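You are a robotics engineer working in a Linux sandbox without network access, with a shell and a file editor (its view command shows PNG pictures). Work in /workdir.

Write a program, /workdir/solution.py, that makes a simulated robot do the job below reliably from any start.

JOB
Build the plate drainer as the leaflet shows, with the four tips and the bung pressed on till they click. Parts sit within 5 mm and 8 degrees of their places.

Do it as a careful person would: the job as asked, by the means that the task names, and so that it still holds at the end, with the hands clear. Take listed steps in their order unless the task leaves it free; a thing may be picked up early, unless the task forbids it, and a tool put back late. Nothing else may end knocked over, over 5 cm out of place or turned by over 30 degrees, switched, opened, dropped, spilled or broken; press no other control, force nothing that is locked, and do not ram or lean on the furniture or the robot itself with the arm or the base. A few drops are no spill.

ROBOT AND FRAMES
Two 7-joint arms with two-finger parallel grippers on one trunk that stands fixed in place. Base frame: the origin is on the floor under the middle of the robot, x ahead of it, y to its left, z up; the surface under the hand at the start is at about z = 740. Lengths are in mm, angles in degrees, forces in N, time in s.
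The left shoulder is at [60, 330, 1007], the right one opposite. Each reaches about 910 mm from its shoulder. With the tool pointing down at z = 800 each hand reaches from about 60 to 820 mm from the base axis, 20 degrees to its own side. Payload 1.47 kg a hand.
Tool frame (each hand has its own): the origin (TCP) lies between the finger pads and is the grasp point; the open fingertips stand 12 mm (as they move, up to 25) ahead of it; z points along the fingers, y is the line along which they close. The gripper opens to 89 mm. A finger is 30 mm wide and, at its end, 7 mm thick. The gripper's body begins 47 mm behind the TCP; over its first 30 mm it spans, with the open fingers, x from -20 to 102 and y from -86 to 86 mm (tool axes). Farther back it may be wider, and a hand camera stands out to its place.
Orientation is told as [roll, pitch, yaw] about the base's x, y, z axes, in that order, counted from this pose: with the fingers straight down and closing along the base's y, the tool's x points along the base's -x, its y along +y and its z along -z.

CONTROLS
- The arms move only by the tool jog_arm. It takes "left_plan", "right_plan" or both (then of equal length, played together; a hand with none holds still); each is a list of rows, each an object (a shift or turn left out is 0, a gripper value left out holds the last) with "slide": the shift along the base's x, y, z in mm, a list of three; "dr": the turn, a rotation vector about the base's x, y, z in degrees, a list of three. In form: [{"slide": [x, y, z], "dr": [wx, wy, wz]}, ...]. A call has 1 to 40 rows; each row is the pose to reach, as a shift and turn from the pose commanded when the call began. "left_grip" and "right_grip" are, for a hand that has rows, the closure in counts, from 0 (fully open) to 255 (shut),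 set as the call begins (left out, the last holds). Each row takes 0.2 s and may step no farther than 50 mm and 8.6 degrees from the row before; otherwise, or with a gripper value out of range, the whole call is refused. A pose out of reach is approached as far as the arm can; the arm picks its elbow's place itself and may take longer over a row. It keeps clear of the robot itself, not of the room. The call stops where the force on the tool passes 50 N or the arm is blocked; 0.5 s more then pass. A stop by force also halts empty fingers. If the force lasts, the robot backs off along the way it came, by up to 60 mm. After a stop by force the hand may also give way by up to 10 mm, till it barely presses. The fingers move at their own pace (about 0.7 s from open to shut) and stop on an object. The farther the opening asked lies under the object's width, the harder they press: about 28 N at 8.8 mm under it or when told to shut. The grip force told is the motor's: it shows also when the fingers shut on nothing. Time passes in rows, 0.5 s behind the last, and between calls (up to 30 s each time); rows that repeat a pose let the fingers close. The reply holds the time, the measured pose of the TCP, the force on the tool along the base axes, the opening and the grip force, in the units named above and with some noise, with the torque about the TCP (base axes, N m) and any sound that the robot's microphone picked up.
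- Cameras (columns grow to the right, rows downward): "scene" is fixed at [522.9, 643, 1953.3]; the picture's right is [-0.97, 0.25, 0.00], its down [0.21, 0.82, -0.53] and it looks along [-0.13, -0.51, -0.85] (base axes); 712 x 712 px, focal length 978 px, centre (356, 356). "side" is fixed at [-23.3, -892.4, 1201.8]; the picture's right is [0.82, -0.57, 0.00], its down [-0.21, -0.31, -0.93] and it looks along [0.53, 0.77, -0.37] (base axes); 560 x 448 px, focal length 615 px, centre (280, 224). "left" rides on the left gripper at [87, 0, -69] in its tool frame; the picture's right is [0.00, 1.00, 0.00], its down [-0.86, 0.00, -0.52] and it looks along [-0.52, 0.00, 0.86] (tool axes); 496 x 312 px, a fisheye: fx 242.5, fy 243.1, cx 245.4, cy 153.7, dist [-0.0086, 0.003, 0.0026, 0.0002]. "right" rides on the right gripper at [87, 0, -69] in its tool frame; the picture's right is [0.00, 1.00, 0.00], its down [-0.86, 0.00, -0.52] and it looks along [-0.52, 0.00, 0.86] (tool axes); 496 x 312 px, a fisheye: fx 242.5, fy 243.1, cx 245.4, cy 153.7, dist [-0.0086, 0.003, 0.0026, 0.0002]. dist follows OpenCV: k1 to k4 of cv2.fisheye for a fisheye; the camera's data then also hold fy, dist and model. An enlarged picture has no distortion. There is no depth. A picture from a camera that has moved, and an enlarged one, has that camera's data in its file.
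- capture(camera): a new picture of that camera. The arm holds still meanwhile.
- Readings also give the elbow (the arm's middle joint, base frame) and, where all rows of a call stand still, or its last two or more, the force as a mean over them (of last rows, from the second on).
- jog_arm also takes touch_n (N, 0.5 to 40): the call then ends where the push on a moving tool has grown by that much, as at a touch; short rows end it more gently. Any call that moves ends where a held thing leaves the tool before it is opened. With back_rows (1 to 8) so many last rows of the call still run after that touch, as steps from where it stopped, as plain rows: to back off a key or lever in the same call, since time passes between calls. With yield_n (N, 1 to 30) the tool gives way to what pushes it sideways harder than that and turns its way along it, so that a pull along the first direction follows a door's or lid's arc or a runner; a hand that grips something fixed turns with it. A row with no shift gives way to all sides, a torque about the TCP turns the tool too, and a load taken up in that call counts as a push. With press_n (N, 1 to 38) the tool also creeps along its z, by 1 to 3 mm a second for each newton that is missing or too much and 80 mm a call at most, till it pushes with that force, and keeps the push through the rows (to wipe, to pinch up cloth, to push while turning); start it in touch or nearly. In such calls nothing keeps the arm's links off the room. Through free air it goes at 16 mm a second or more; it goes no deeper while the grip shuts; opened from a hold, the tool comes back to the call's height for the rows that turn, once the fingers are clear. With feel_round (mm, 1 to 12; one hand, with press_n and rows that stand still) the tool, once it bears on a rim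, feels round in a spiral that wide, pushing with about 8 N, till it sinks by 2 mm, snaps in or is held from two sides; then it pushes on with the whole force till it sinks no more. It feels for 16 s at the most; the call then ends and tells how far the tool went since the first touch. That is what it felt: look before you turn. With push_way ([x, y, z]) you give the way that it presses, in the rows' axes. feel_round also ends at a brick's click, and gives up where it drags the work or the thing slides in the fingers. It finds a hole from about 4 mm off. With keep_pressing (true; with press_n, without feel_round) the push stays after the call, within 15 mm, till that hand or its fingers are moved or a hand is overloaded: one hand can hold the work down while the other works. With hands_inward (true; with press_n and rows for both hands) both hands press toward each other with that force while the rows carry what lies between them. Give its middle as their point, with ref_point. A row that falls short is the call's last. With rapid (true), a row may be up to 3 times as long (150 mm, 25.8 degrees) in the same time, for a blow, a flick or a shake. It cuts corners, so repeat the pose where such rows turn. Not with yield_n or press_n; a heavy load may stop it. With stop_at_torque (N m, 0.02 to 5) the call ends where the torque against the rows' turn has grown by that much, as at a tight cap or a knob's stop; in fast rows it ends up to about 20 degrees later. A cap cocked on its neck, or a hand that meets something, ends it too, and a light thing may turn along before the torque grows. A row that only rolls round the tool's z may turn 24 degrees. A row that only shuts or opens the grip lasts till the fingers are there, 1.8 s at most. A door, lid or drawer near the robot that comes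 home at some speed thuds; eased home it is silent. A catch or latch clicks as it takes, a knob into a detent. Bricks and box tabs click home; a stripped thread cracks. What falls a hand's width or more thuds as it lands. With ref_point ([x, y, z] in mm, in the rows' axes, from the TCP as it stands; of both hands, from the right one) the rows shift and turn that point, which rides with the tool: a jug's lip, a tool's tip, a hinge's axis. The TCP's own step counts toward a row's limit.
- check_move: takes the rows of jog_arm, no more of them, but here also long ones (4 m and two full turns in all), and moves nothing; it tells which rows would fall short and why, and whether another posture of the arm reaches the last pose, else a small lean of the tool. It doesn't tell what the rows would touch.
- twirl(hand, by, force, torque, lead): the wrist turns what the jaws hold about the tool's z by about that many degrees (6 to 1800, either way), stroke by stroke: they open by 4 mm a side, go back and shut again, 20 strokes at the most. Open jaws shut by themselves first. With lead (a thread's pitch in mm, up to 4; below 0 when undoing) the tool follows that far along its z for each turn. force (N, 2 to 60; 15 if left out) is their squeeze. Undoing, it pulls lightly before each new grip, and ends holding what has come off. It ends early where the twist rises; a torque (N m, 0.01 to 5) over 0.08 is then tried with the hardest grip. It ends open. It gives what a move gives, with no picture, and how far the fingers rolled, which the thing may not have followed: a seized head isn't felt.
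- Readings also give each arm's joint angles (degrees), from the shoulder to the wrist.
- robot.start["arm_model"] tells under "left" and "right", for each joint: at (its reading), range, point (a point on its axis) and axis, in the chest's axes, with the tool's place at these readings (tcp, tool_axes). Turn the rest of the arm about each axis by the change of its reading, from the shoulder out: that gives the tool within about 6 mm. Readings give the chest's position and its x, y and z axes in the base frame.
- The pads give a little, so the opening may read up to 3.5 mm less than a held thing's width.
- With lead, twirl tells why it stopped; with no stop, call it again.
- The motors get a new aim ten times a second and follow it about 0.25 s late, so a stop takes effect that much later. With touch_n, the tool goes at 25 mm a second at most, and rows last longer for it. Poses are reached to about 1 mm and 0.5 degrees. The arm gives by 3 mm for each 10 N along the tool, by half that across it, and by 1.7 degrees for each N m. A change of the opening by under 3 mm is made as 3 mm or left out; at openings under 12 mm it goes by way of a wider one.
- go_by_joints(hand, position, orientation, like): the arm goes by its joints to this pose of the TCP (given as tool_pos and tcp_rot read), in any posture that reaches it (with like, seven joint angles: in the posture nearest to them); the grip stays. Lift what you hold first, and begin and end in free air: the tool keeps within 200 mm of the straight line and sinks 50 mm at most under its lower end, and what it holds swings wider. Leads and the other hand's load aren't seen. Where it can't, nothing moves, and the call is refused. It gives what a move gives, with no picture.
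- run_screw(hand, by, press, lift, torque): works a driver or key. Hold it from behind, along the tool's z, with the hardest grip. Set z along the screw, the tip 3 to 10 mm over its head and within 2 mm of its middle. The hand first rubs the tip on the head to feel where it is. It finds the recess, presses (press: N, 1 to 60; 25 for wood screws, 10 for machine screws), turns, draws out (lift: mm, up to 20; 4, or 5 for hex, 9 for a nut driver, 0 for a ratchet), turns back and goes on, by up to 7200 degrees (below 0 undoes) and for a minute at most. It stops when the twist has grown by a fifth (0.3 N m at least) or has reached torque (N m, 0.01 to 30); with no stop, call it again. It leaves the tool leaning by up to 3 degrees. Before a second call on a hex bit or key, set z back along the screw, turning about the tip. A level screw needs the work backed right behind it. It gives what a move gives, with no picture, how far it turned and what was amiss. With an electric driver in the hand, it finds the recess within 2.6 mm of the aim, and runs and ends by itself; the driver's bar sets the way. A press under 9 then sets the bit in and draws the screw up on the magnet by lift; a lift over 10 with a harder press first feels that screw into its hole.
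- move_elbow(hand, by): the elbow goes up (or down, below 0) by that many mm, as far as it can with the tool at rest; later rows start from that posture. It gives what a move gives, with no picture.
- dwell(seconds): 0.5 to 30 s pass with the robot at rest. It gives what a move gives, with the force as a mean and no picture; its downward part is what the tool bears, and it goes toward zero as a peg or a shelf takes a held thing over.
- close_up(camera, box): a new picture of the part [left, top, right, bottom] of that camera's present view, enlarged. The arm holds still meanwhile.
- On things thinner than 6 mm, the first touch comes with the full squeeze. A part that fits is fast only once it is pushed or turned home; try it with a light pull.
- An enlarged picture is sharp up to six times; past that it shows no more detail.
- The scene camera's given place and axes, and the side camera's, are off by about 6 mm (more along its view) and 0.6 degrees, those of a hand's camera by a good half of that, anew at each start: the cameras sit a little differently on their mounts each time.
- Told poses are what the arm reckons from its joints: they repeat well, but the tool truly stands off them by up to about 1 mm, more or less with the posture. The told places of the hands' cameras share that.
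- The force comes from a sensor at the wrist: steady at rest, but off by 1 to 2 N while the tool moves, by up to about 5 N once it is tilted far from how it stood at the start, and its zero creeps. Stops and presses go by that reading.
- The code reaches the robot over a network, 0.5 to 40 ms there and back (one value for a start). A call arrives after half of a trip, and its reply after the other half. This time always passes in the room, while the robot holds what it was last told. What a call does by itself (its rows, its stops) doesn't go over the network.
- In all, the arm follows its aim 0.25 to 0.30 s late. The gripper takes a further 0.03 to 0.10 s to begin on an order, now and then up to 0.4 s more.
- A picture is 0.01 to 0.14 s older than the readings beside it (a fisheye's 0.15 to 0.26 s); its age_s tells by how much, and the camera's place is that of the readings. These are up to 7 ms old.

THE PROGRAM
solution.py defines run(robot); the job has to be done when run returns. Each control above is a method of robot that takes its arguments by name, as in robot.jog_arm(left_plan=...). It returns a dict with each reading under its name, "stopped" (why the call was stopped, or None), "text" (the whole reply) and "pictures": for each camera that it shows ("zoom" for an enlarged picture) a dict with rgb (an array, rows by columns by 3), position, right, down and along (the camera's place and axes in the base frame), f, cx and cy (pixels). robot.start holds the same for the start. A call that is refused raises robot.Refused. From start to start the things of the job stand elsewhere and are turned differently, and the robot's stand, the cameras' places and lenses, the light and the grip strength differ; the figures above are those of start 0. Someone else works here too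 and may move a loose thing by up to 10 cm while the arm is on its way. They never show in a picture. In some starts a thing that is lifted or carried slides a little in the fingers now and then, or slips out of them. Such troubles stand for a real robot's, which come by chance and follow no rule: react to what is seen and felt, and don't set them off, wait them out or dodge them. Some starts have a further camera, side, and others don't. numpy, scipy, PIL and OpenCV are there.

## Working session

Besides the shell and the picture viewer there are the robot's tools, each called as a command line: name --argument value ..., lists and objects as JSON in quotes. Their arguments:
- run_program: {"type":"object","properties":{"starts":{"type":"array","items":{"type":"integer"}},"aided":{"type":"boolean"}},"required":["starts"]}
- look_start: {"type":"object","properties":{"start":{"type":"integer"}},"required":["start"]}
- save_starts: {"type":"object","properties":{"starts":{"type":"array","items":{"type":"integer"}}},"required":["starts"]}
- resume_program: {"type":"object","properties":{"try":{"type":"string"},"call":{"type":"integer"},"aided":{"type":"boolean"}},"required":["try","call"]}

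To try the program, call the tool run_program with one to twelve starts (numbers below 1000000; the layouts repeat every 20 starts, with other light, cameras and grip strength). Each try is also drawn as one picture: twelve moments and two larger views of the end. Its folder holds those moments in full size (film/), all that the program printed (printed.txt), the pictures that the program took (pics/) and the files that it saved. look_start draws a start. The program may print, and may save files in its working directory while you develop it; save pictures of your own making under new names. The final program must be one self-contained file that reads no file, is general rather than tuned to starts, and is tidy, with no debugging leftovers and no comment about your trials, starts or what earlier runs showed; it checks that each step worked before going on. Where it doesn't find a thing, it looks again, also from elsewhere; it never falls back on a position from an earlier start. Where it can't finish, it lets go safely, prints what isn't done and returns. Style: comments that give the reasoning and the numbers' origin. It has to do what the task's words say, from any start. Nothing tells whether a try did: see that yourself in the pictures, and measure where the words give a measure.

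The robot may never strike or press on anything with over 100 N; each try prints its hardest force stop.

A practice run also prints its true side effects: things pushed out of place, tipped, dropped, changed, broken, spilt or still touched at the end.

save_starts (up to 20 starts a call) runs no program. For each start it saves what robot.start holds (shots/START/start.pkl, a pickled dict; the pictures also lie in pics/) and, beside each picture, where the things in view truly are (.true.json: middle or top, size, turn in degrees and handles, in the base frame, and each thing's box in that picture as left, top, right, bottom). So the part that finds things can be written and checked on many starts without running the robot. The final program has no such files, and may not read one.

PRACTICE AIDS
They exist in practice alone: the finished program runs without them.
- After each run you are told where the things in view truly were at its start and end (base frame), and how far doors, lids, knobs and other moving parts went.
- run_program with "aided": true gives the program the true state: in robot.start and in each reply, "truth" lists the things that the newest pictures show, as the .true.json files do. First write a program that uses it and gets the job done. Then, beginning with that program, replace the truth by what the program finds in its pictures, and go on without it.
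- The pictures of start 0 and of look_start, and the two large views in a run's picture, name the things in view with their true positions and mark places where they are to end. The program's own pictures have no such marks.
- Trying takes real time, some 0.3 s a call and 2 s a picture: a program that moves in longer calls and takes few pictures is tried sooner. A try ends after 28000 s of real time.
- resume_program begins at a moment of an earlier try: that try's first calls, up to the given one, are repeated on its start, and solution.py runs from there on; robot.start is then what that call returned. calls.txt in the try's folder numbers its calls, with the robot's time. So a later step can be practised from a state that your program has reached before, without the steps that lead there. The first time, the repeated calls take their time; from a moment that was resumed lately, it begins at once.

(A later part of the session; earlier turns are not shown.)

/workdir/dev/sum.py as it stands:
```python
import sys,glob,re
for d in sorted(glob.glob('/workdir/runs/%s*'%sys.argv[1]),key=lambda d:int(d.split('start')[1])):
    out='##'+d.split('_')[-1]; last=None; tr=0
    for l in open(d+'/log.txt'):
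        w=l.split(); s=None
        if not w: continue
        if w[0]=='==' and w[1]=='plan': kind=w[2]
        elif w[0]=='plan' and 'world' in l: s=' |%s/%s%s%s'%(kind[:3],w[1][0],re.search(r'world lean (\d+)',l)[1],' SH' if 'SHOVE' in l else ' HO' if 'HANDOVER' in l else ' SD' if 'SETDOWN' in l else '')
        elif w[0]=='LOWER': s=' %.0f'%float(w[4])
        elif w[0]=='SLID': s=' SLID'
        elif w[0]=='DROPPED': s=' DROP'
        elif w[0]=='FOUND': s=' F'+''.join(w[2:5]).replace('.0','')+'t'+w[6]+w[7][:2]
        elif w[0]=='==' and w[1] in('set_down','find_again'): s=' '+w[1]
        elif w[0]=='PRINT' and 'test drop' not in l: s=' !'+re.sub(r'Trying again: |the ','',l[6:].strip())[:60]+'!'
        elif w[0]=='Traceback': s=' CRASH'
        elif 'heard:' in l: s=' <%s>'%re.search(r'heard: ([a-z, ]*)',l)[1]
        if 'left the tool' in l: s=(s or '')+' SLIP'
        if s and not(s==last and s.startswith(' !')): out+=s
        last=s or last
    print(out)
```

run_program --starts '[0,1,2,3,4,5,6,7,8,9,15,75]'

```text
start 0: the program ran to its end; ended at 365 s after 264 calls; force stops 0; side effects: none; picture: runs/034_start0/film.png
truly, at the start (base frame, mm): drip base middle [445.0, -97.0, 754.0], turned -85.0 degrees; hoop rail middle [281.0, 15.0, 751.0], turned -87.0 degrees; hoop rail middle [266.0, -236.0, 751.0], turned 107.0 degrees; plate hoop middle [333.0, 203.0, 798.0], turned -5.0 degrees; plate hoop middle [366.0, 201.0, 798.0], turned -5.0 degrees; plate hoop middle [400.0, 198.0, 798.0], turned -5.0 degrees; plate hoop middle [434.0, 195.0, 798.0], turned -5.0 degrees; plate hoop middle [468.0, 192.0, 798.0], turned -5.0 degrees; plate hoop middle [502.0, 190.0, 798.0], turned -5.0 degrees; glass prong middle [387.0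, -320.0, 801.0], turned -88.0 degrees; glass prong middle [431.0, -319.0, 801.0], turned -88.0 degrees; glass prong middle [474.0, -317.0, 801.0], turned -88.0 degrees; glass prong middle [518.0, -316.0, 801.0], turned -88.0 degrees; cutlery holder middle [628.0, -349.0, 784.0], turned -64.0 degrees; cutlery divider middle [447.0, -400.0, 795.0], turned -93.0 degrees; cutlery divider middle [483.0, -402.0, 795.0], turned -93.0 degrees
truly, at the end (base frame, mm): drip base middle [445.0, -97.0, 754.0], turned -85.0 degrees; hoop rail middle [281.0, 15.0, 751.0], turned -87.0 degrees; hoop rail middle [266.0, -236.0, 751.0], turned 107.0 degrees; plate hoop middle [333.0, 203.0, 798.0], turned -5.0 degrees; plate hoop middle [366.0, 201.0, 798.0], turned -5.0 degrees; plate hoop middle [400.0, 198.0, 798.0], turned -5.0 degrees; plate hoop middle [434.0, 195.0, 798.0], turned -5.0 degrees; plate hoop middle [468.0, 192.0, 798.0], turned -5.0 degrees; plate hoop middle [502.0, 190.0, 798.0], turned -5.0 degrees; glass prong middle [387.0, -320.0, 801.0], turned -88.0 degrees; glass prong middle [431.0, -319.0, 801.0], turned -88.0 degrees; glass prong middle [474.0, -317.0, 801.0], turned -88.0 degrees; glass prong middle [518.0, -316.0, 801.0], turned -88.0 degrees; cutlery holder middle [419.0, -216.0, 791.0], turned 95.0 degrees; cutlery divider middle [405.0, -218.0, 802.0], turned 95.0 degrees; cutlery divider middle [434.0, -215.0, 802.0], turned 95.0 degrees
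The plate drainer is built.

start 1: the program ran to its end; ended at 295 s after 214 calls; force stops 0; side effects: none; picture: runs/034_start1/film.png
truly, at the start (base frame, mm): drip base middle [437.0, 37.0, 754.0], turned -91.0 degrees; hoop rail middle [285.0, 153.0, 751.0], turned -91.0 degrees; hoop rail middle [273.0, -89.0, 751.0], turned -92.0 degrees; plate hoop middle [358.0, 275.0, 798.0], turned 3.0 degrees; plate hoop middle [392.0, 277.0, 798.0], turned 3.0 degrees; plate hoop middle [426.0, 278.0, 798.0], turned 3.0 degrees; plate hoop middle [460.0, 280.0, 798.0], turned 3.0 degrees; plate hoop middle [494.0, 282.0, 798.0], turned 3.0 degrees; plate hoop middle [528.0, 283.0, 798.0], turned 3.0 degrees; glass prong middle [362.0, -176.0, 801.0], turned -92.0 degrees; glass prong middle [406.0, -177.0, 801.0], turned -92.0 degrees; glass prong middle [450.0, -179.0, 801.0], turned -92.0 degrees; glass prong middle [494.0, -181.0, 801.0], turned -92.0 degrees; cutlery holder middle [620.0, -354.0, 784.0], turned 6.0 degrees; cutlery divider middle [492.0, -268.0, 795.0], turned -104.0 degrees; cutlery divider middle [527.0, -277.0, 795.0], turned -104.0 degrees
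truly, at the end (base frame, mm): drip base middle [437.0, 37.0, 754.0], turned -91.0 degrees; hoop rail middle [285.0, 153.0, 751.0], turned -91.0 degrees; hoop rail middle [273.0, -89.0, 751.0], turned -92.0 degrees; plate hoop middle [358.0, 275.0, 798.0], turned 3.0 degrees; plate hoop middle [392.0, 277.0, 798.0], turned 3.0 degrees; plate hoop middle [426.0, 278.0, 798.0], turned 3.0 degrees; plate hoop middle [460.0, 280.0, 798.0], turned 3.0 degrees; plate hoop middle [494.0, 282.0, 798.0], turned 3.0 degrees; plate hoop middle [528.0, 283.0, 798.0], turned 3.0 degrees; glass prong middle [362.0, -176.0, 801.0], turned -92.0 degrees; glass prong middle [406.0, -177.0, 801.0], turned -92.0 degrees; glass prong middle [450.0, -179.0, 801.0], turned -92.0 degrees; glass prong middle [494.0, -181.0, 801.0], turned -92.0 degrees; cutlery holder middle [399.0, -78.0, 791.0], turned 89.0 degrees; cutlery divider middle [383.0, -78.0, 802.0], turned -91.0 degrees; cutlery divider middle [414.0, -79.0, 802.0], turned -91.0 degrees
The plate drainer is built.

start 2: the program ran to its end; ended at 291 s after 210 calls; force stops 0; side effects: none; picture: runs/034_start2/film.png
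truly, at the start (base frame, mm): drip base middle [583.0, -93.0, 754.0], turned -89.0 degrees; hoop rail middle [379.0, 16.0, 751.0], turned -93.0 degrees; hoop rail middle [354.0, -247.0, 751.0], turned -107.0 degrees; plate hoop middle [468.0, 151.0, 798.0], turned 7.0 degrees; plate hoop middle [502.0, 155.0, 798.0], turned 7.0 degrees; plate hoop middle [536.0, 159.0, 798.0], turned 7.0 degrees; plate hoop middle [570.0, 163.0, 798.0], turned 7.0 degrees; plate hoop middle [603.0, 167.0, 798.0], turned 7.0 degrees; plate hoop middle [637.0, 171.0, 798.0], turned 7.0 degrees; glass prong middle [502.0, -312.0, 801.0], turned -88.0 degrees; glass prong middle [546.0, -311.0, 801.0], turned -88.0 degrees; glass prong middle [590.0, -310.0, 801.0], turned -88.0 degrees; glass prong middle [634.0, -308.0, 801.0], turned -88.0 degrees; cutlery holder middle [744.0, -403.0, 784.0], turned -177.0 degrees; cutlery divider middle [458.0, -408.0, 795.0], turned -75.0 degrees; cutlery divider middle [493.0, -399.0, 795.0], turned -75.0 degrees
truly, at the end (base frame, mm): drip base middle [583.0, -93.0, 754.0], turned -89.0 degrees; hoop rail middle [379.0, 16.0, 751.0], turned -93.0 degrees; hoop rail middle [354.0, -247.0, 751.0], turned -107.0 degrees; plate hoop middle [468.0, 151.0, 798.0], turned 7.0 degrees; plate hoop middle [502.0, 155.0, 798.0], turned 7.0 degrees; plate hoop middle [536.0, 159.0, 798.0], turned 7.0 degrees; plate hoop middle [570.0, 163.0, 798.0], turned 7.0 degrees; plate hoop middle [603.0, 167.0, 798.0], turned 7.0 degrees; plate hoop middle [637.0, 171.0, 798.0], turned 7.0 degrees; glass prong middle [502.0, -312.0, 801.0], turned -88.0 degrees; glass prong middle [546.0, -311.0, 801.0], turned -88.0 degrees; glass prong middle [590.0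, -309.0, 801.0], turned -88.0 degrees; glass prong middle [634.0, -308.0, 801.0], turned -88.0 degrees; cutlery holder middle [549.0, -210.0, 791.0], turned -90.0 degrees; cutlery divider middle [534.0, -211.0, 802.0], turned 90.0 degrees; cutlery divider middle [564.0, -210.0, 802.0], turned 90.0 degrees
The plate drainer is built.

start 3: the program ran to its end; ended at 297 s after 212 calls; force stops 0; side effects: none; picture: runs/034_start3/film.png
truly, at the start (base frame, mm): drip base middle [521.0, -76.0, 754.0], turned -92.0 degrees; hoop rail middle [320.0, 47.0, 751.0], turned -91.0 degrees; hoop rail middle [371.0, -199.0, 751.0], turned 93.0 degrees; plate hoop middle [400.0, 179.0, 798.0], turned 0.0 degrees; plate hoop middle [434.0, 179.0, 798.0], turned 0.0 degrees; plate hoop middle [468.0, 180.0, 798.0], turned 0.0 degrees; plate hoop middle [502.0, 180.0, 798.0], turned 0.0 degrees; plate hoop middle [536.0, 180.0, 798.0], turned 0.0 degrees; plate hoop middle [570.0, 180.0, 798.0], turned 0.0 degrees; glass prong middle [448.0, -285.0, 801.0], turned -96.0 degrees; glass prong middle [491.0, -290.0, 801.0], turned -96.0 degrees; glass prong middle [535.0, -295.0, 801.0], turned -96.0 degrees; glass prong middle [579.0, -300.0, 801.0], turned -96.0 degrees; cutlery holder middle [555.0, -378.0, 784.0], turned -95.0 degrees; cutlery divider middle [429.0, -396.0, 795.0], turned -99.0 degrees; cutlery divider middle [465.0, -402.0, 795.0], turned -99.0 degrees
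truly, at the end (base frame, mm): drip base middle [521.0, -76.0, 754.0], turned -92.0 degrees; hoop rail middle [320.0, 47.0, 751.0], turned -91.0 degrees; hoop rail middle [371.0, -199.0, 751.0], turned 93.0 degrees; plate hoop middle [400.0, 179.0, 798.0], turned 0.0 degrees; plate hoop middle [434.0, 179.0, 798.0], turned 0.0 degrees; plate hoop middle [468.0, 180.0, 798.0], turned 0.0 degrees; plate hoop middle [502.0, 180.0, 798.0], turned 0.0 degrees; plate hoop middle [536.0, 180.0, 798.0], turned 0.0 degrees; plate hoop middle [570.0, 180.0, 798.0], turned 0.0 degrees; glass prong middle [448.0, -285.0, 801.0], turned -96.0 degrees; glass prong middle [491.0, -290.0, 801.0], turned -96.0 degrees; glass prong middle [535.0, -295.0, 801.0], turned -96.0 degrees; glass prong middle [579.0, -299.0, 801.0], turned -96.0 degrees; cutlery holder middle [480.0, -190.0, 791.0], turned -92.0 degrees; cutlery divider middle [495.0, -191.0, 802.0], turned 88.0 degrees; cutlery divider middle [464.0, -191.0, 802.0], turned 88.0 degrees
The plate drainer is built.

start 4: the program ran to its end; ended at 307 s after 218 calls; force stops 0; side effects: none; picture: runs/034_start4/film.png
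truly, at the start (base frame, mm): drip base middle [468.0, 17.0, 754.0], turned -87.0 degrees; hoop rail middle [273.0, 136.0, 751.0], turned -88.0 degrees; hoop rail middle [264.0, -120.0, 751.0], turned -100.0 degrees; plate hoop middle [389.0, 289.0, 798.0], turned -3.0 degrees; plate hoop middle [423.0, 287.0, 798.0], turned -3.0 degrees; plate hoop middle [457.0, 285.0, 798.0], turned -3.0 degrees; plate hoop middle [491.0, 284.0, 798.0], turned -3.0 degrees; plate hoop middle [525.0, 282.0, 798.0], turned -3.0 degrees; plate hoop middle [559.0, 280.0, 798.0], turned -3.0 degrees; glass prong middle [406.0, -213.0, 801.0], turned -88.0 degrees; glass prong middle [450.0, -211.0, 801.0], turned -88.0 degrees; glass prong middle [494.0, -209.0, 801.0], turned -88.0 degrees; glass prong middle [538.0, -207.0, 801.0], turned -88.0 degrees; cutlery holder middle [681.0, -219.0, 784.0], turned 106.0 degrees; cutlery divider middle [361.0, -315.0, 795.0], turned -83.0 degrees; cutlery divider middle [397.0, -311.0, 795.0], turned -83.0 degrees
truly, at the end (base frame, mm): drip base middle [468.0, 17.0, 754.0], turned -87.0 degrees; hoop rail middle [273.0, 136.0, 751.0], turned -88.0 degrees; hoop rail middle [264.0, -120.0, 751.0], turned -100.0 degrees; plate hoop middle [389.0, 289.0, 798.0], turned -3.0 degrees; plate hoop middle [423.0, 287.0, 798.0], turned -3.0 degrees; plate hoop middle [457.0, 285.0, 798.0], turned -3.0 degrees; plate hoop middle [491.0, 284.0, 798.0], turned -3.0 degrees; plate hoop middle [525.0, 282.0, 798.0], turned -3.0 degrees; plate hoop middle [559.0, 280.0, 798.0], turned -3.0 degrees; glass prong middle [406.0, -213.0, 801.0], turned -88.0 degrees; glass prong middle [450.0, -211.0, 801.0], turned -88.0 degrees; glass prong middle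 [494.0, -209.0, 801.0], turned -88.0 degrees; glass prong middle [538.0, -207.0, 801.0], turned -88.0 degrees; cutlery holder middle [437.0, -100.0, 791.0], turned 93.0 degrees; cutlery divider middle [452.0, -99.0, 802.0], turned -87.0 degrees; cutlery divider middle [422.0, -101.0, 802.0], turned 93.0 degrees
The plate drainer is built.

start 5: the program ran to its end; ended at 331 s after 239 calls; force stops 0; side effects: none; picture: runs/034_start5/film.png
truly, at the start (base frame, mm): drip base middle [610.0, -20.0, 754.0], turned -79.0 degrees; hoop rail middle [436.0, 87.0, 751.0], turned -89.0 degrees; hoop rail middle [393.0, -202.0, 751.0], turned -76.0 degrees; plate hoop middle [508.0, 230.0, 798.0], turned 0.0 degrees; plate hoop middle [542.0, 230.0, 798.0], turned 0.0 degrees; plate hoop middle [576.0, 230.0, 798.0], turned 0.0 degrees; plate hoop middle [610.0, 230.0, 798.0], turned 0.0 degrees; plate hoop middle [644.0, 230.0, 798.0], turned 0.0 degrees; plate hoop middle [678.0, 230.0, 798.0], turned 0.0 degrees; glass prong middle [528.0, -244.0, 801.0], turned -86.0 degrees; glass prong middle [572.0, -241.0, 801.0], turned -86.0 degrees; glass prong middle [616.0, -238.0, 801.0], turned -86.0 degrees; glass prong middle [660.0, -235.0, 801.0], turned -86.0 degrees; cutlery holder middle [659.0, -352.0, 784.0], turned 177.0 degrees; cutlery divider middle [488.0, -351.0, 795.0], turned -70.0 degrees; cutlery divider middle [522.0, -339.0, 795.0], turned -70.0 degrees
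truly, at the end (base frame, mm): drip base middle [610.0, -20.0, 754.0], turned -79.0 degrees; hoop rail middle [436.0, 87.0, 751.0], turned -89.0 degrees; hoop rail middle [393.0, -202.0, 751.0], turned -76.0 degrees; plate hoop middle [508.0, 230.0, 798.0], turned 0.0 degrees; plate hoop middle [542.0, 230.0, 798.0], turned 0.0 degrees; plate hoop middle [576.0, 230.0, 798.0], turned 0.0 degrees; plate hoop middle [610.0, 230.0, 798.0], turned 0.0 degrees; plate hoop middle [644.0, 230.0, 798.0], turned 0.0 degrees; plate hoop middle [678.0, 230.0, 798.0], turned 0.0 degrees; glass prong middle [528.0, -244.0, 801.0], turned -86.0 degrees; glass prong middle [572.0, -241.0, 801.0], turned -86.0 degrees; glass prong middle [616.0, -238.0, 801.0], turned -86.0 degrees; glass prong middle [660.0, -235.0, 801.0], turned -86.0 degrees; cutlery holder middle [597.0, -141.0, 791.0], turned -79.0 degrees; cutlery divider middle [583.0, -145.0, 802.0], turned 101.0 degrees; cutlery divider middle [613.0, -139.0, 802.0], turned 101.0 degrees
The plate drainer is built.

start 6: the program ran to its end; ended at 367 s after 238 calls; force stops 1, the hardest at 61 N; side effects: none; picture: runs/034_start6/film.png
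truly, at the start (base frame, mm): drip base middle [467.0, -6.0, 754.0], turned -92.0 degrees; hoop rail middle [323.0, 86.0, 751.0], turned -88.0 degrees; hoop rail middle [314.0, -157.0, 751.0], turned -84.0 degrees; plate hoop middle [408.0, 230.0, 798.0], turned 0.0 degrees; plate hoop middle [442.0, 230.0, 798.0], turned 0.0 degrees; plate hoop middle [476.0, 230.0, 798.0], turned 0.0 degrees; plate hoop middle [510.0, 230.0, 798.0], turned 0.0 degrees; plate hoop middle [544.0, 230.0, 798.0], turned 0.0 degrees; plate hoop middle [578.0, 230.0, 798.0], turned 0.0 degrees; glass prong middle [518.0, -207.0, 801.0], turned -93.0 degrees; glass prong middle [562.0, -209.0, 801.0], turned -93.0 degrees; glass prong middle [606.0, -212.0, 801.0], turned -93.0 degrees; glass prong middle [650.0, -214.0, 801.0], turned -93.0 degrees; cutlery holder middle [618.0, -345.0, 784.0], turned 86.0 degrees; cutlery divider middle [456.0, -336.0, 795.0], turned -56.0 degrees; cutlery divider middle [486.0, -316.0, 795.0], turned -56.0 degrees
truly, at the end (base frame, mm): drip base middle [467.0, -6.0, 754.0], turned -92.0 degrees; hoop rail middle [323.0, 86.0, 751.0], turned -88.0 degrees; hoop rail middle [314.0, -157.0, 751.0], turned -84.0 degrees; plate hoop middle [408.0, 230.0, 798.0], turned 0.0 degrees; plate hoop middle [442.0, 230.0, 798.0], turned 0.0 degrees; plate hoop middle [476.0, 230.0, 798.0], turned 0.0 degrees; plate hoop middle [510.0, 230.0, 798.0], turned 0.0 degrees; plate hoop middle [544.0, 230.0, 798.0], turned 0.0 degrees; plate hoop middle [578.0, 230.0, 798.0], turned 0.0 degrees; glass prong middle [518.0, -206.0, 801.0], turned -91.0 degrees; glass prong middle [562.0, -207.0, 801.0], turned -92.0 degrees; glass prong middle [608.0, -211.0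, 801.0], turned -82.0 degrees; glass prong middle [649.0, -209.0, 801.0], turned -80.0 degrees; cutlery holder middle [426.0, -121.0, 791.0], turned -92.0 degrees; cutlery divider middle [411.0, -121.0, 802.0], turned 87.0 degrees; cutlery divider middle [440.0, -122.0, 802.0], turned 87.0 degrees
The plate drainer is built.

start 7: the program ran to its end; ended at 377 s after 272 calls; force stops 0; side effects: none; picture: runs/034_start7/film.png
truly, at the start (base frame, mm): drip base middle [446.0, 122.0, 754.0], turned -94.0 degrees; hoop rail middle [288.0, 229.0, 751.0], turned -83.0 degrees; hoop rail middle [272.0, -11.0, 751.0], turned -99.0 degrees; plate hoop middle [389.0, 394.0, 798.0], turned 2.0 degrees; plate hoop middle [423.0, 395.0, 798.0], turned 2.0 degrees; plate hoop middle [457.0, 397.0, 798.0], turned 2.0 degrees; plate hoop middle [491.0, 398.0, 798.0], turned 2.0 degrees; plate hoop middle [525.0, 400.0, 798.0], turned 2.0 degrees; plate hoop middle [559.0, 401.0, 798.0], turned 2.0 degrees; glass prong middle [402.0, -96.0, 801.0], turned -92.0 degrees; glass prong middle [446.0, -97.0, 801.0], turned -92.0 degrees; glass prong middle [490.0, -99.0, 801.0], turned -92.0 degrees; glass prong middle [534.0, -101.0, 801.0], turned -92.0 degrees; cutlery holder middle [539.0, -193.0, 784.0], turned -113.0 degrees; cutlery divider middle [313.0, -193.0, 795.0], turned -71.0 degrees; cutlery divider middle [347.0, -182.0, 795.0], turned -71.0 degrees
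truly, at the end (base frame, mm): drip base middle [446.0, 122.0, 754.0], turned -94.0 degrees; hoop rail middle [288.0, 229.0, 751.0], turned -83.0 degrees; hoop rail middle [272.0, -11.0, 751.0], turned -99.0 degrees; plate hoop middle [389.0, 394.0, 798.0], turned 2.0 degrees; plate hoop middle [423.0, 395.0, 798.0], turned 2.0 degrees; plate hoop middle [457.0, 397.0, 798.0], turned 2.0 degrees; plate hoop middle [491.0, 398.0, 798.0], turned 2.0 degrees; plate hoop middle [525.0, 400.0, 798.0], turned 2.0 degrees; plate hoop middle [559.0, 401.0, 798.0], turned 2.0 degrees; glass prong middle [402.0, -96.0, 801.0], turned -92.0 degrees; glass prong middle [446.0, -97.0, 801.0], turned -92.0 degrees; glass prong middle [490.0, -99.0, 801.0], turned -92.0 degrees; glass prong middle [534.0, -101.0, 801.0], turned -92.0 degrees; cutlery holder middle [403.0, 9.0, 791.0], turned -94.0 degrees; cutlery divider middle [418.0, 8.0, 802.0], turned -94.0 degrees; cutlery divider middle [388.0, 9.0, 802.0], turned -94.0 degrees
The plate drainer is built.

start 8: the program ran to its end; ended at 331 s after 242 calls; force stops 0; side effects: none; picture: runs/034_start8/film.png
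truly, at the start (base frame, mm): drip base middle [440.0, 105.0, 754.0], turned -92.0 degrees; hoop rail middle [241.0, 185.0, 751.0], turned -89.0 degrees; hoop rail middle [264.0, -53.0, 751.0], turned 98.0 degrees; plate hoop middle [332.0, 362.0, 798.0], turned -5.0 degrees; plate hoop middle [366.0, 359.0, 798.0], turned -5.0 degrees; plate hoop middle [400.0, 356.0, 798.0], turned -5.0 degrees; plate hoop middle [434.0, 353.0, 798.0], turned -5.0 degrees; plate hoop middle [467.0, 351.0, 798.0], turned -5.0 degrees; plate hoop middle [501.0, 348.0, 798.0], turned -5.0 degrees; glass prong middle [341.0, -100.0, 801.0], turned -95.0 degrees; glass prong middle [385.0, -104.0, 801.0], turned -95.0 degrees; glass prong middle [429.0, -107.0, 801.0], turned -95.0 degrees; glass prong middle [473.0, -111.0, 801.0], turned -95.0 degrees; cutlery holder middle [517.0, -188.0, 784.0], turned 85.0 degrees; cutlery divider middle [367.0, -209.0, 795.0], turned -77.0 degrees; cutlery divider middle [402.0, -200.0, 795.0], turned -77.0 degrees
truly, at the end (base frame, mm): drip base middle [440.0, 105.0, 754.0], turned -92.0 degrees; hoop rail middle [241.0, 185.0, 751.0], turned -89.0 degrees; hoop rail middle [264.0, -53.0, 751.0], turned 98.0 degrees; plate hoop middle [332.0, 362.0, 798.0], turned -5.0 degrees; plate hoop middle [366.0, 359.0, 798.0], turned -5.0 degrees; plate hoop middle [400.0, 356.0, 798.0], turned -5.0 degrees; plate hoop middle [434.0, 353.0, 798.0], turned -5.0 degrees; plate hoop middle [467.0, 351.0, 798.0], turned -5.0 degrees; plate hoop middle [501.0, 348.0, 798.0], turned -5.0 degrees; glass prong middle [341.0, -100.0, 801.0], turned -95.0 degrees; glass prong middle [385.0, -104.0, 801.0], turned -95.0 degrees; glass prong middle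 [429.0, -107.0, 801.0], turned -95.0 degrees; glass prong middle [473.0, -111.0, 801.0], turned -95.0 degrees; cutlery holder middle [400.0, -9.0, 791.0], turned 88.0 degrees; cutlery divider middle [385.0, -8.0, 802.0], turned -91.0 degrees; cutlery divider middle [415.0, -9.0, 802.0], turned -92.0 degrees
The plate drainer is built.

start 9: the program ran to its end; ended at 304 s after 212 calls; force stops 0; side effects: none; picture: runs/034_start9/film.png
truly, at the start (base frame, mm): drip base middle [482.0, -49.0, 754.0], turned -87.0 degrees; hoop rail middle [320.0, 128.0, 751.0], turned -91.0 degrees; hoop rail middle [327.0, -134.0, 751.0], turned -84.0 degrees; plate hoop middle [435.0, 239.0, 798.0], turned 6.0 degrees; plate hoop middle [468.0, 243.0, 798.0], turned 6.0 degrees; plate hoop middle [502.0, 247.0, 798.0], turned 6.0 degrees; plate hoop middle [536.0, 251.0, 798.0], turned 6.0 degrees; plate hoop middle [570.0, 254.0, 798.0], turned 6.0 degrees; plate hoop middle [603.0, 258.0, 798.0], turned 6.0 degrees; glass prong middle [470.0, -265.0, 801.0], turned -87.0 degrees; glass prong middle [514.0, -262.0, 801.0], turned -87.0 degrees; glass prong middle [558.0, -259.0, 801.0], turned -87.0 degrees; glass prong middle [602.0, -257.0, 801.0], turned -87.0 degrees; cutlery holder middle [739.0, -304.0, 784.0], turned -50.0 degrees; cutlery divider middle [433.0, -344.0, 795.0], turned -77.0 degrees; cutlery divider middle [468.0, -335.0, 795.0], turned -77.0 degrees
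truly, at the end (base frame, mm): drip base middle [482.0, -49.0, 754.0], turned -87.0 degrees; hoop rail middle [320.0, 128.0, 751.0], turned -91.0 degrees; hoop rail middle [327.0, -134.0, 751.0], turned -84.0 degrees; plate hoop middle [435.0, 239.0, 798.0], turned 6.0 degrees; plate hoop middle [468.0, 243.0, 798.0], turned 6.0 degrees; plate hoop middle [502.0, 247.0, 798.0], turned 6.0 degrees; plate hoop middle [536.0, 251.0, 798.0], turned 6.0 degrees; plate hoop middle [570.0, 254.0, 798.0], turned 6.0 degrees; plate hoop middle [603.0, 258.0, 798.0], turned 6.0 degrees; glass prong middle [470.0, -265.0, 801.0], turned -87.0 degrees; glass prong middle [514.0, -262.0, 801.0], turned -87.0 degrees; glass prong middle [558.0, -259.0, 801.0], turned -87.0 degrees; glass prong middle [602.0, -257.0, 801.0], turned -87.0 degrees; cutlery holder middle [453.0, -167.0, 791.0], turned -87.0 degrees; cutlery divider middle [468.0, -167.0, 802.0], turned 93.0 degrees; cutlery divider middle [438.0, -168.0, 802.0], turned 93.0 degrees
The plate drainer is built.

start 15: the program ran to its end; ended at 292 s after 212 calls; force stops 0; side effects: none; picture: runs/034_start15/film.png
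truly, at the start (base frame, mm): drip base middle [432.0, 69.0, 754.0], turned -98.0 degrees; hoop rail middle [223.0, 95.0, 751.0], turned -90.0 degrees; hoop rail middle [269.0, -21.0, 751.0], turned -87.0 degrees; plate hoop middle [350.0, 321.0, 798.0], turned -1.0 degrees; plate hoop middle [384.0, 320.0, 798.0], turned -1.0 degrees; plate hoop middle [418.0, 319.0, 798.0], turned -1.0 degrees; plate hoop middle [452.0, 318.0, 798.0], turned -1.0 degrees; plate hoop middle [486.0, 318.0, 798.0], turned -1.0 degrees; plate hoop middle [520.0, 317.0, 798.0], turned -1.0 degrees; glass prong middle [376.0, -143.0, 801.0], turned -95.0 degrees; glass prong middle [420.0, -147.0, 801.0], turned -95.0 degrees; glass prong middle [463.0, -151.0, 801.0], turned -95.0 degrees; glass prong middle [507.0, -156.0, 801.0], turned -95.0 degrees; cutlery holder middle [532.0, -297.0, 784.0], turned -38.0 degrees; cutlery divider middle [303.0, -260.0, 795.0], turned -86.0 degrees; cutlery divider middle [339.0, -257.0, 795.0], turned -86.0 degrees
truly, at the end (base frame, mm): drip base middle [432.0, 69.0, 754.0], turned -98.0 degrees; hoop rail middle [223.0, 95.0, 751.0], turned -90.0 degrees; hoop rail middle [269.0, -21.0, 751.0], turned -87.0 degrees; plate hoop middle [350.0, 321.0, 798.0], turned -1.0 degrees; plate hoop middle [384.0, 320.0, 798.0], turned -1.0 degrees; plate hoop middle [418.0, 319.0, 798.0], turned -1.0 degrees; plate hoop middle [452.0, 318.0, 798.0], turned -1.0 degrees; plate hoop middle [486.0, 318.0, 798.0], turned -1.0 degrees; plate hoop middle [520.0, 317.0, 798.0], turned -1.0 degrees; glass prong middle [376.0, -143.0, 801.0], turned -95.0 degrees; glass prong middle [420.0, -147.0, 801.0], turned -95.0 degrees; glass prong middle [463.0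, -151.0, 801.0], turned -95.0 degrees; glass prong middle [507.0, -156.0, 801.0], turned -95.0 degrees; cutlery holder middle [381.0, -40.0, 791.0], turned -98.0 degrees; cutlery divider middle [395.0, -42.0, 802.0], turned -98.0 degrees; cutlery divider middle [366.0, -39.0, 802.0], turned -97.0 degrees
The plate drainer is built.

start 75: the program ran to its end; ended at 340 s after 231 calls; force stops 0; side effects: none; picture: runs/034_start75/film.png
truly, at the start (base frame, mm): drip base middle [432.0, 69.0, 754.0], turned -98.0 degrees; hoop rail middle [223.0, 95.0, 751.0], turned -90.0 degrees; hoop rail middle [269.0, -21.0, 751.0], turned -87.0 degrees; plate hoop middle [350.0, 321.0, 798.0], turned -1.0 degrees; plate hoop middle [384.0, 320.0, 798.0], turned -1.0 degrees; plate hoop middle [418.0, 319.0, 798.0], turned -1.0 degrees; plate hoop middle [452.0, 318.0, 798.0], turned -1.0 degrees; plate hoop middle [486.0, 318.0, 798.0], turned -1.0 degrees; plate hoop middle [520.0, 317.0, 798.0], turned -1.0 degrees; glass prong middle [376.0, -143.0, 801.0], turned -95.0 degrees; glass prong middle [420.0, -147.0, 801.0], turned -95.0 degrees; glass prong middle [463.0, -151.0, 801.0], turned -95.0 degrees; glass prong middle [507.0, -156.0, 801.0], turned -95.0 degrees; cutlery holder middle [532.0, -297.0, 784.0], turned -38.0 degrees; cutlery divider middle [303.0, -260.0, 795.0], turned -86.0 degrees; cutlery divider middle [339.0, -257.0, 795.0], turned -86.0 degrees
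truly, at the end (base frame, mm): drip base middle [432.0, 69.0, 754.0], turned -98.0 degrees; hoop rail middle [223.0, 95.0, 751.0], turned -90.0 degrees; hoop rail middle [269.0, -21.0, 751.0], turned -87.0 degrees; plate hoop middle [350.0, 321.0, 798.0], turned -1.0 degrees; plate hoop middle [384.0, 320.0, 798.0], turned -1.0 degrees; plate hoop middle [418.0, 319.0, 798.0], turned -1.0 degrees; plate hoop middle [452.0, 318.0, 798.0], turned -1.0 degrees; plate hoop middle [486.0, 318.0, 798.0], turned -1.0 degrees; plate hoop middle [520.0, 317.0, 798.0], turned -1.0 degrees; glass prong middle [376.0, -143.0, 801.0], turned -95.0 degrees; glass prong middle [420.0, -147.0, 801.0], turned -95.0 degrees; glass prong middle [463.0, -151.0, 801.0], turned -95.0 degrees; glass prong middle [507.0, -156.0, 801.0], turned -95.0 degrees; cutlery holder middle [381.0, -40.0, 791.0], turned -97.0 degrees; cutlery divider middle [395.0, -42.0, 802.0], turned -98.0 degrees; cutlery divider middle [366.0, -38.0, 802.0], turned -97.0 degrees
The plate drainer is built.
```

```bash
cd /workdir; python3 dev/sum.py 034; for d in runs/034_start*; do echo $d $(grep "OPENNESS" $d/log.txt | cut -c12- | tr '\n' ';'); done; grep -n "stopped" runs/034_start6/log.txt | grep -v "touch_n" | cut -c1-330
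```

```text
##start0 |hol/r0 DROP F[606,-327,795]t16fa |hol/r16 -0 |div/r0 -0 |div/r0 90 86 86 89 89 89 87 87 87 85 85 84 1 !The plate drainer is built.!
##start1 |hol/r0 DROP F[626,-288,784]t0st |hol/r0 -0 |div/r0 83 -1 |div/r0 -1 !The plate drainer is built.!
##start2 |hol/r0 DROP F[681,-346,803]t33fa |hol/r33 -0 |div/r0 0 |div/r0 -0 !The plate drainer is built.!
##start3 |hol/r0 DROP F[580,-370,792]t28fa |hol/r28 -0 |div/r0 84 84 0 |div/r0 1 !The plate drainer is built.!
##start4 |hol/r0 DROP F[675,-208,784]t0st |hol/r0 -0 |div/r0 80 -0 |div/l15 -1 !The plate drainer is built.!
##start5 |hol/r0 DROP F[607,-321,784]t0st |hol/r0 -0 |div/r0 87 87 86 87 87 87 -0 |div/r0 1 !The plate drainer is built.!
##start6 |hol/r0 DROP F[603,-378,768]t90fa |hol/r15 HO -0 |div/r0 -0 |div/r0 80 0 !The plate drainer is built.!
##start7 |hol/r0 DROP F[502,-180,784]t0st |hol/r0 13 -0 |div/l0 84 -0 |div/l0 -0 !The plate drainer is built.!
##start8 |hol/r0 DROP F[539,-178,784]t0st |hol/r0 -0 |div/l0 85 1 |div/l0 85 86 85 85 85 85 80 -0 !The plate drainer is built.!
##start9 |hol/r0 DROP F[728,-263,784]t0st |hol/r0 0 |div/r0 -0 |div/r0 0 !The plate drainer is built.!
##start15 |hol/r0 DROP F[520,-239,784]t0st |hol/r0 -0 |div/l0 84 83 0 |div/l0 0 !The plate drainer is built.!
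##start75 |hol/r0 SLIP DROP F[584,-337,768]t90fa |hol/r23 HO -0 |div/l0 80 0 |div/l0 84 0 !The plate drainer is built.!
runs/034_start0 0.91 [0.2, 0.1, 1.0]; 0.53 [-0.2, -0.1, -1.0];
runs/034_start1 0.92 [-0.0, 0.0, 1.0]; 0.53 [0.0, -0.0, -1.0];
runs/034_start15 0.80 [-0.0, 0.0, 1.0]; 0.53 [0.0, -0.0, -1.0];
runs/034_start2 0.90 [0.1, -0.5, 0.8]; 0.53 [-0.1, 0.5, -0.8];
runs/034_start3 0.89 [-0.1, -0.5, 0.9]; 0.53 [0.1, 0.5, -0.9];
runs/034_start4 0.90 [0.0, -0.0, 1.0]; 0.53 [-0.0, 0.0, -1.0];
runs/034_start5 0.95 [-0.0, 0.0, 1.0]; 0.53 [0.0, -0.0, -1.0];
runs/034_start6 0.21 [0.1, 1.0, -0.0]; 0.60 [-0.1, -1.0, 0.0];
runs/034_start7 0.92 [-0.0, 0.0, 1.0]; 0.53 [0.0, -0.0, -1.0];
runs/034_start75 0.24 [-0.7, 0.7, -0.0]; 0.69 [0.7, -0.7, 0.0];
runs/034_start8 0.95 [0.0, 0.0, 1.0]; 0.53 [-0.0, -0.0, -1.0];
runs/034_start9 0.84 [-0.0, 0.0, 1.0]; 0.53 [0.0, -0.0, -1.0];
134:   r t154.0 n18 [652.5, -206.5, 890.9] hd-7 ln53 miss [10.4, 39.5, -27.0, -0.4, 1.2, 3.0] F [-0.9, -0.9, 1.9] op 64.1 J[26, 54, 4, 57, -46, 100, 42] P[619, 43, 98, -41]  ['stops so far: 1, the hardest at 61 N', 'stopped in row 18 (right hand): the force on the tool passed its limit at 61 N (the readin']
```

```bash
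cd /workdir; grep -n "def play_of" -A135 src/p6_job.py | cut -d- -f2- | cut -c1-170
```

```text
531:    def play_of(part):
        """Seated parts have half a millimetre of play. Slender ones may lean in it by up to 3 degrees,
        which takes the tip on a prong 6 mm aside."""
        shift, lean = 3 if part.kind is TIP else 0.6, 1.5 if part.kind in (PRONG, HOOP, TIP) else 0.3
        return shift, shift, 0.4, lean, lean, 0.6

    def lower(self, hand, T, depth, force):
        """From `depth` + 3 above `T` down to a touch; slowly where the part enters and where it lands."""
        heights = np.r_[np.arange(depth + 1.5, depth - 5, -1.5), np.arange(depth - 8, 4, -5), np.arange(3, -4.5, -1.5)]
        heights = np.minimum.accumulate(heights)
        touched = hand.play([raised(T, h) for h in heights[heights < hand.aim[2, 3] - T[2, 3]]], touch_n=force)
        return touched, hand.pose[2, 3] - T[2, 3]

    def press(self, hand, part, force):
        """Returns whether the part clicked on and has not popped off again. Once it is half in, it is pressed on harder."""
        heard, height = '', hand.pose[2, 3]
        for more in (0, 3, 6, 9):
            hand.play([hand.aim] * 8, press_n=min(force + more, 36), push_way=[0, 0, -1])
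            heard += hand.state['text']
            if re.search(r'\b(snap|click)', heard) or height - hand.pose[2, 3] < 4:
                break
        for _ in range(6):  # the arm is a spring of 0.3 mm/N that stays wound up after a press
            if hand.force[2] > 2.5:
                hand.play([raised(hand.aim, 0.3 * hand.force[2])] * 3)
                heard += hand.state['text']
        self.check_hold(part)
        return re.findall(r'\b(snap|click|pop)', heard)[-1:] in (['snap'], ['click'])

    def push_home(self, hand, part, T, depth, left):
        """After a first touch short of the bottom, push on a little harder for as long as that gains anything."""
        for tries in range(5):
            before, (touched, left) = left, self.lower(hand, T, depth, 6)
            self.check_hold(part)
            if not touched or left < 3 or (tries and before - left < 1):
                break
        return left

    def insert(self, part, seat):
        hand, kind = part.parent, part.kind
        turn = self.planner.best_turn(hand, part, seat.pose, replace(part.grasp, tool=inv(part.local)))[1]
        if turn is None:
            part.tries = 2
            raise Trouble(f'the {kind.name} cannot be brought to its place as it is held')

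        def tool(height, nudge=(0, 0)):
            T = raised(seat.pose, height) @ turn @ inv(part.local)
            return flat(*nudge[0] * np.cross(T[:3, 1], Z)[:2] + nudge[1] * T[:2, 1], 0) @ T

        def hover():
            """The more the hand leans, the more steeply it looks down: draw back so that the part does not hide its seat."""
            T = tool(seat.depth + 16)
            return flat(*-20 * T[:2, 2], 0) @ T

        part.fallen, part.tries = False, part.tries + 1
        self.take_turn(hand)
        self.carry(part, hover())
        left = 0
        for attempt, nudge in enumerate(NUDGES):
            # A part that touched well above the mouth has slid in the fingers.
            self.measure_seat(hand, part, seat, attempt % 3 == 2 or left > seat.depth + 4)
            unloaded = hand.force[2]
            hand.travel(tool(seat.depth + 12, nudge), step=8)
            hand.move(tool(seat.depth + 3, nudge), step=3, touch_n=3)
            touched, left = self.lower(hand, tool(0, nudge), seat.depth, 3)
            self.check_hold(part)
            # A tip goes 2 mm onto its prong before it binds. On the rim, a push would roll it round between the pads.
            on_rim = kind is TIP and left > seat.depth - 1 and attempt % 3 < 2
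            if kind.press and not on_rim:
                left = 0 if self.press(hand, part, kind.press + 2.5 * (attempt // 3)) else seat.depth
            elif not kind.press and touched and left > 3:
                left = self.push_home(hand, part, tool(0, nudge), seat.depth, left)
            if left < min(seat.depth / 2, 9):
                break
            self.lift_out(part, unloaded)
            hand.travel(max(hand.aim, tool(seat.depth + 10), key=lambda T: T[2, 3]), hover(), step=15)
            self.check_hold(part)
        else:
            self.doubt(*seat.bearers)
            raise Trouble(f'the {kind.name} does not go in')
        self.let_go(part, 30)
        # A part that has not gone right down stays lost till a look from all sides has settled it;
        # so does a prong that had fallen over, as it would go in upside down just as well.
        if left < 3 and not (kind is PRONG and tilt_of(part.origin) > 5):
            seat.take(part)
            part.lost = False
            if not self.measure(part, [hand.look(part.points)], self.play_of(part), 0.3):
                self.doubt(seat)
            elif kind is HOOP:
                seat.take(part)  # it leans at the least touch

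    def doubt(self, *seats):
        for seat in seats:
            if seat.part is not self.base:
                seat.part.put(seat.part.pose, None)
                seat.part.lost, seat.part = True, None

    # ---- step by step

    def held(self):
        """The part that is in a hand, if any. One that has slipped out is lost from now on."""
        for part in self.scene.things:
            if part.grasp and part.parent.opening < part.grasp.width / 2:
                part.put(part.pose, None)
                part.grasp, part.lost = None, True
        return next((part for part in self.scene.things if part.grasp), None)

    def advance(self, seat):
        """Do the next thing that brings a part nearer to this seat."""
        held, lost = self.held(), [thing for thing in self.scene.things if thing.lost]
        if held and (held.fallen or held.tries > 1 or held.kind is not seat.kind and not lost):
            self.set_down(held)
        elif lost:
            self.locate(lost[0])
        elif held:
            self.insert(held, seat)
        elif not self.scene.loose(seat.kind):
            self.find_missing(self.survey(SURVEY))
            if not self.scene.loose(seat.kind):
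                raise Trouble(f'a {seat.kind.name} was not found')
        else:
            plan = self.planner.plan(seat)
            if plan.stroke is not None:
                return self.shove(plan)
            self.pick(plan)
            if plan.taker:
                self.hand_over(plan)
            if plan.taker or plan.via is None:
                self.insert(plan.part, seat)
            else:
                self.set_down(plan.part, plan.via)

    def inspect(self):
        """Look round the whole drainer: a part that is no longer in its seat counts as lost."""
        views = self.circle(self.base.middle + (0, 0, 50), 4)
        if not self.measure_on_table(self.base, views, 0.35):
            return self.find_again(self.base)
```

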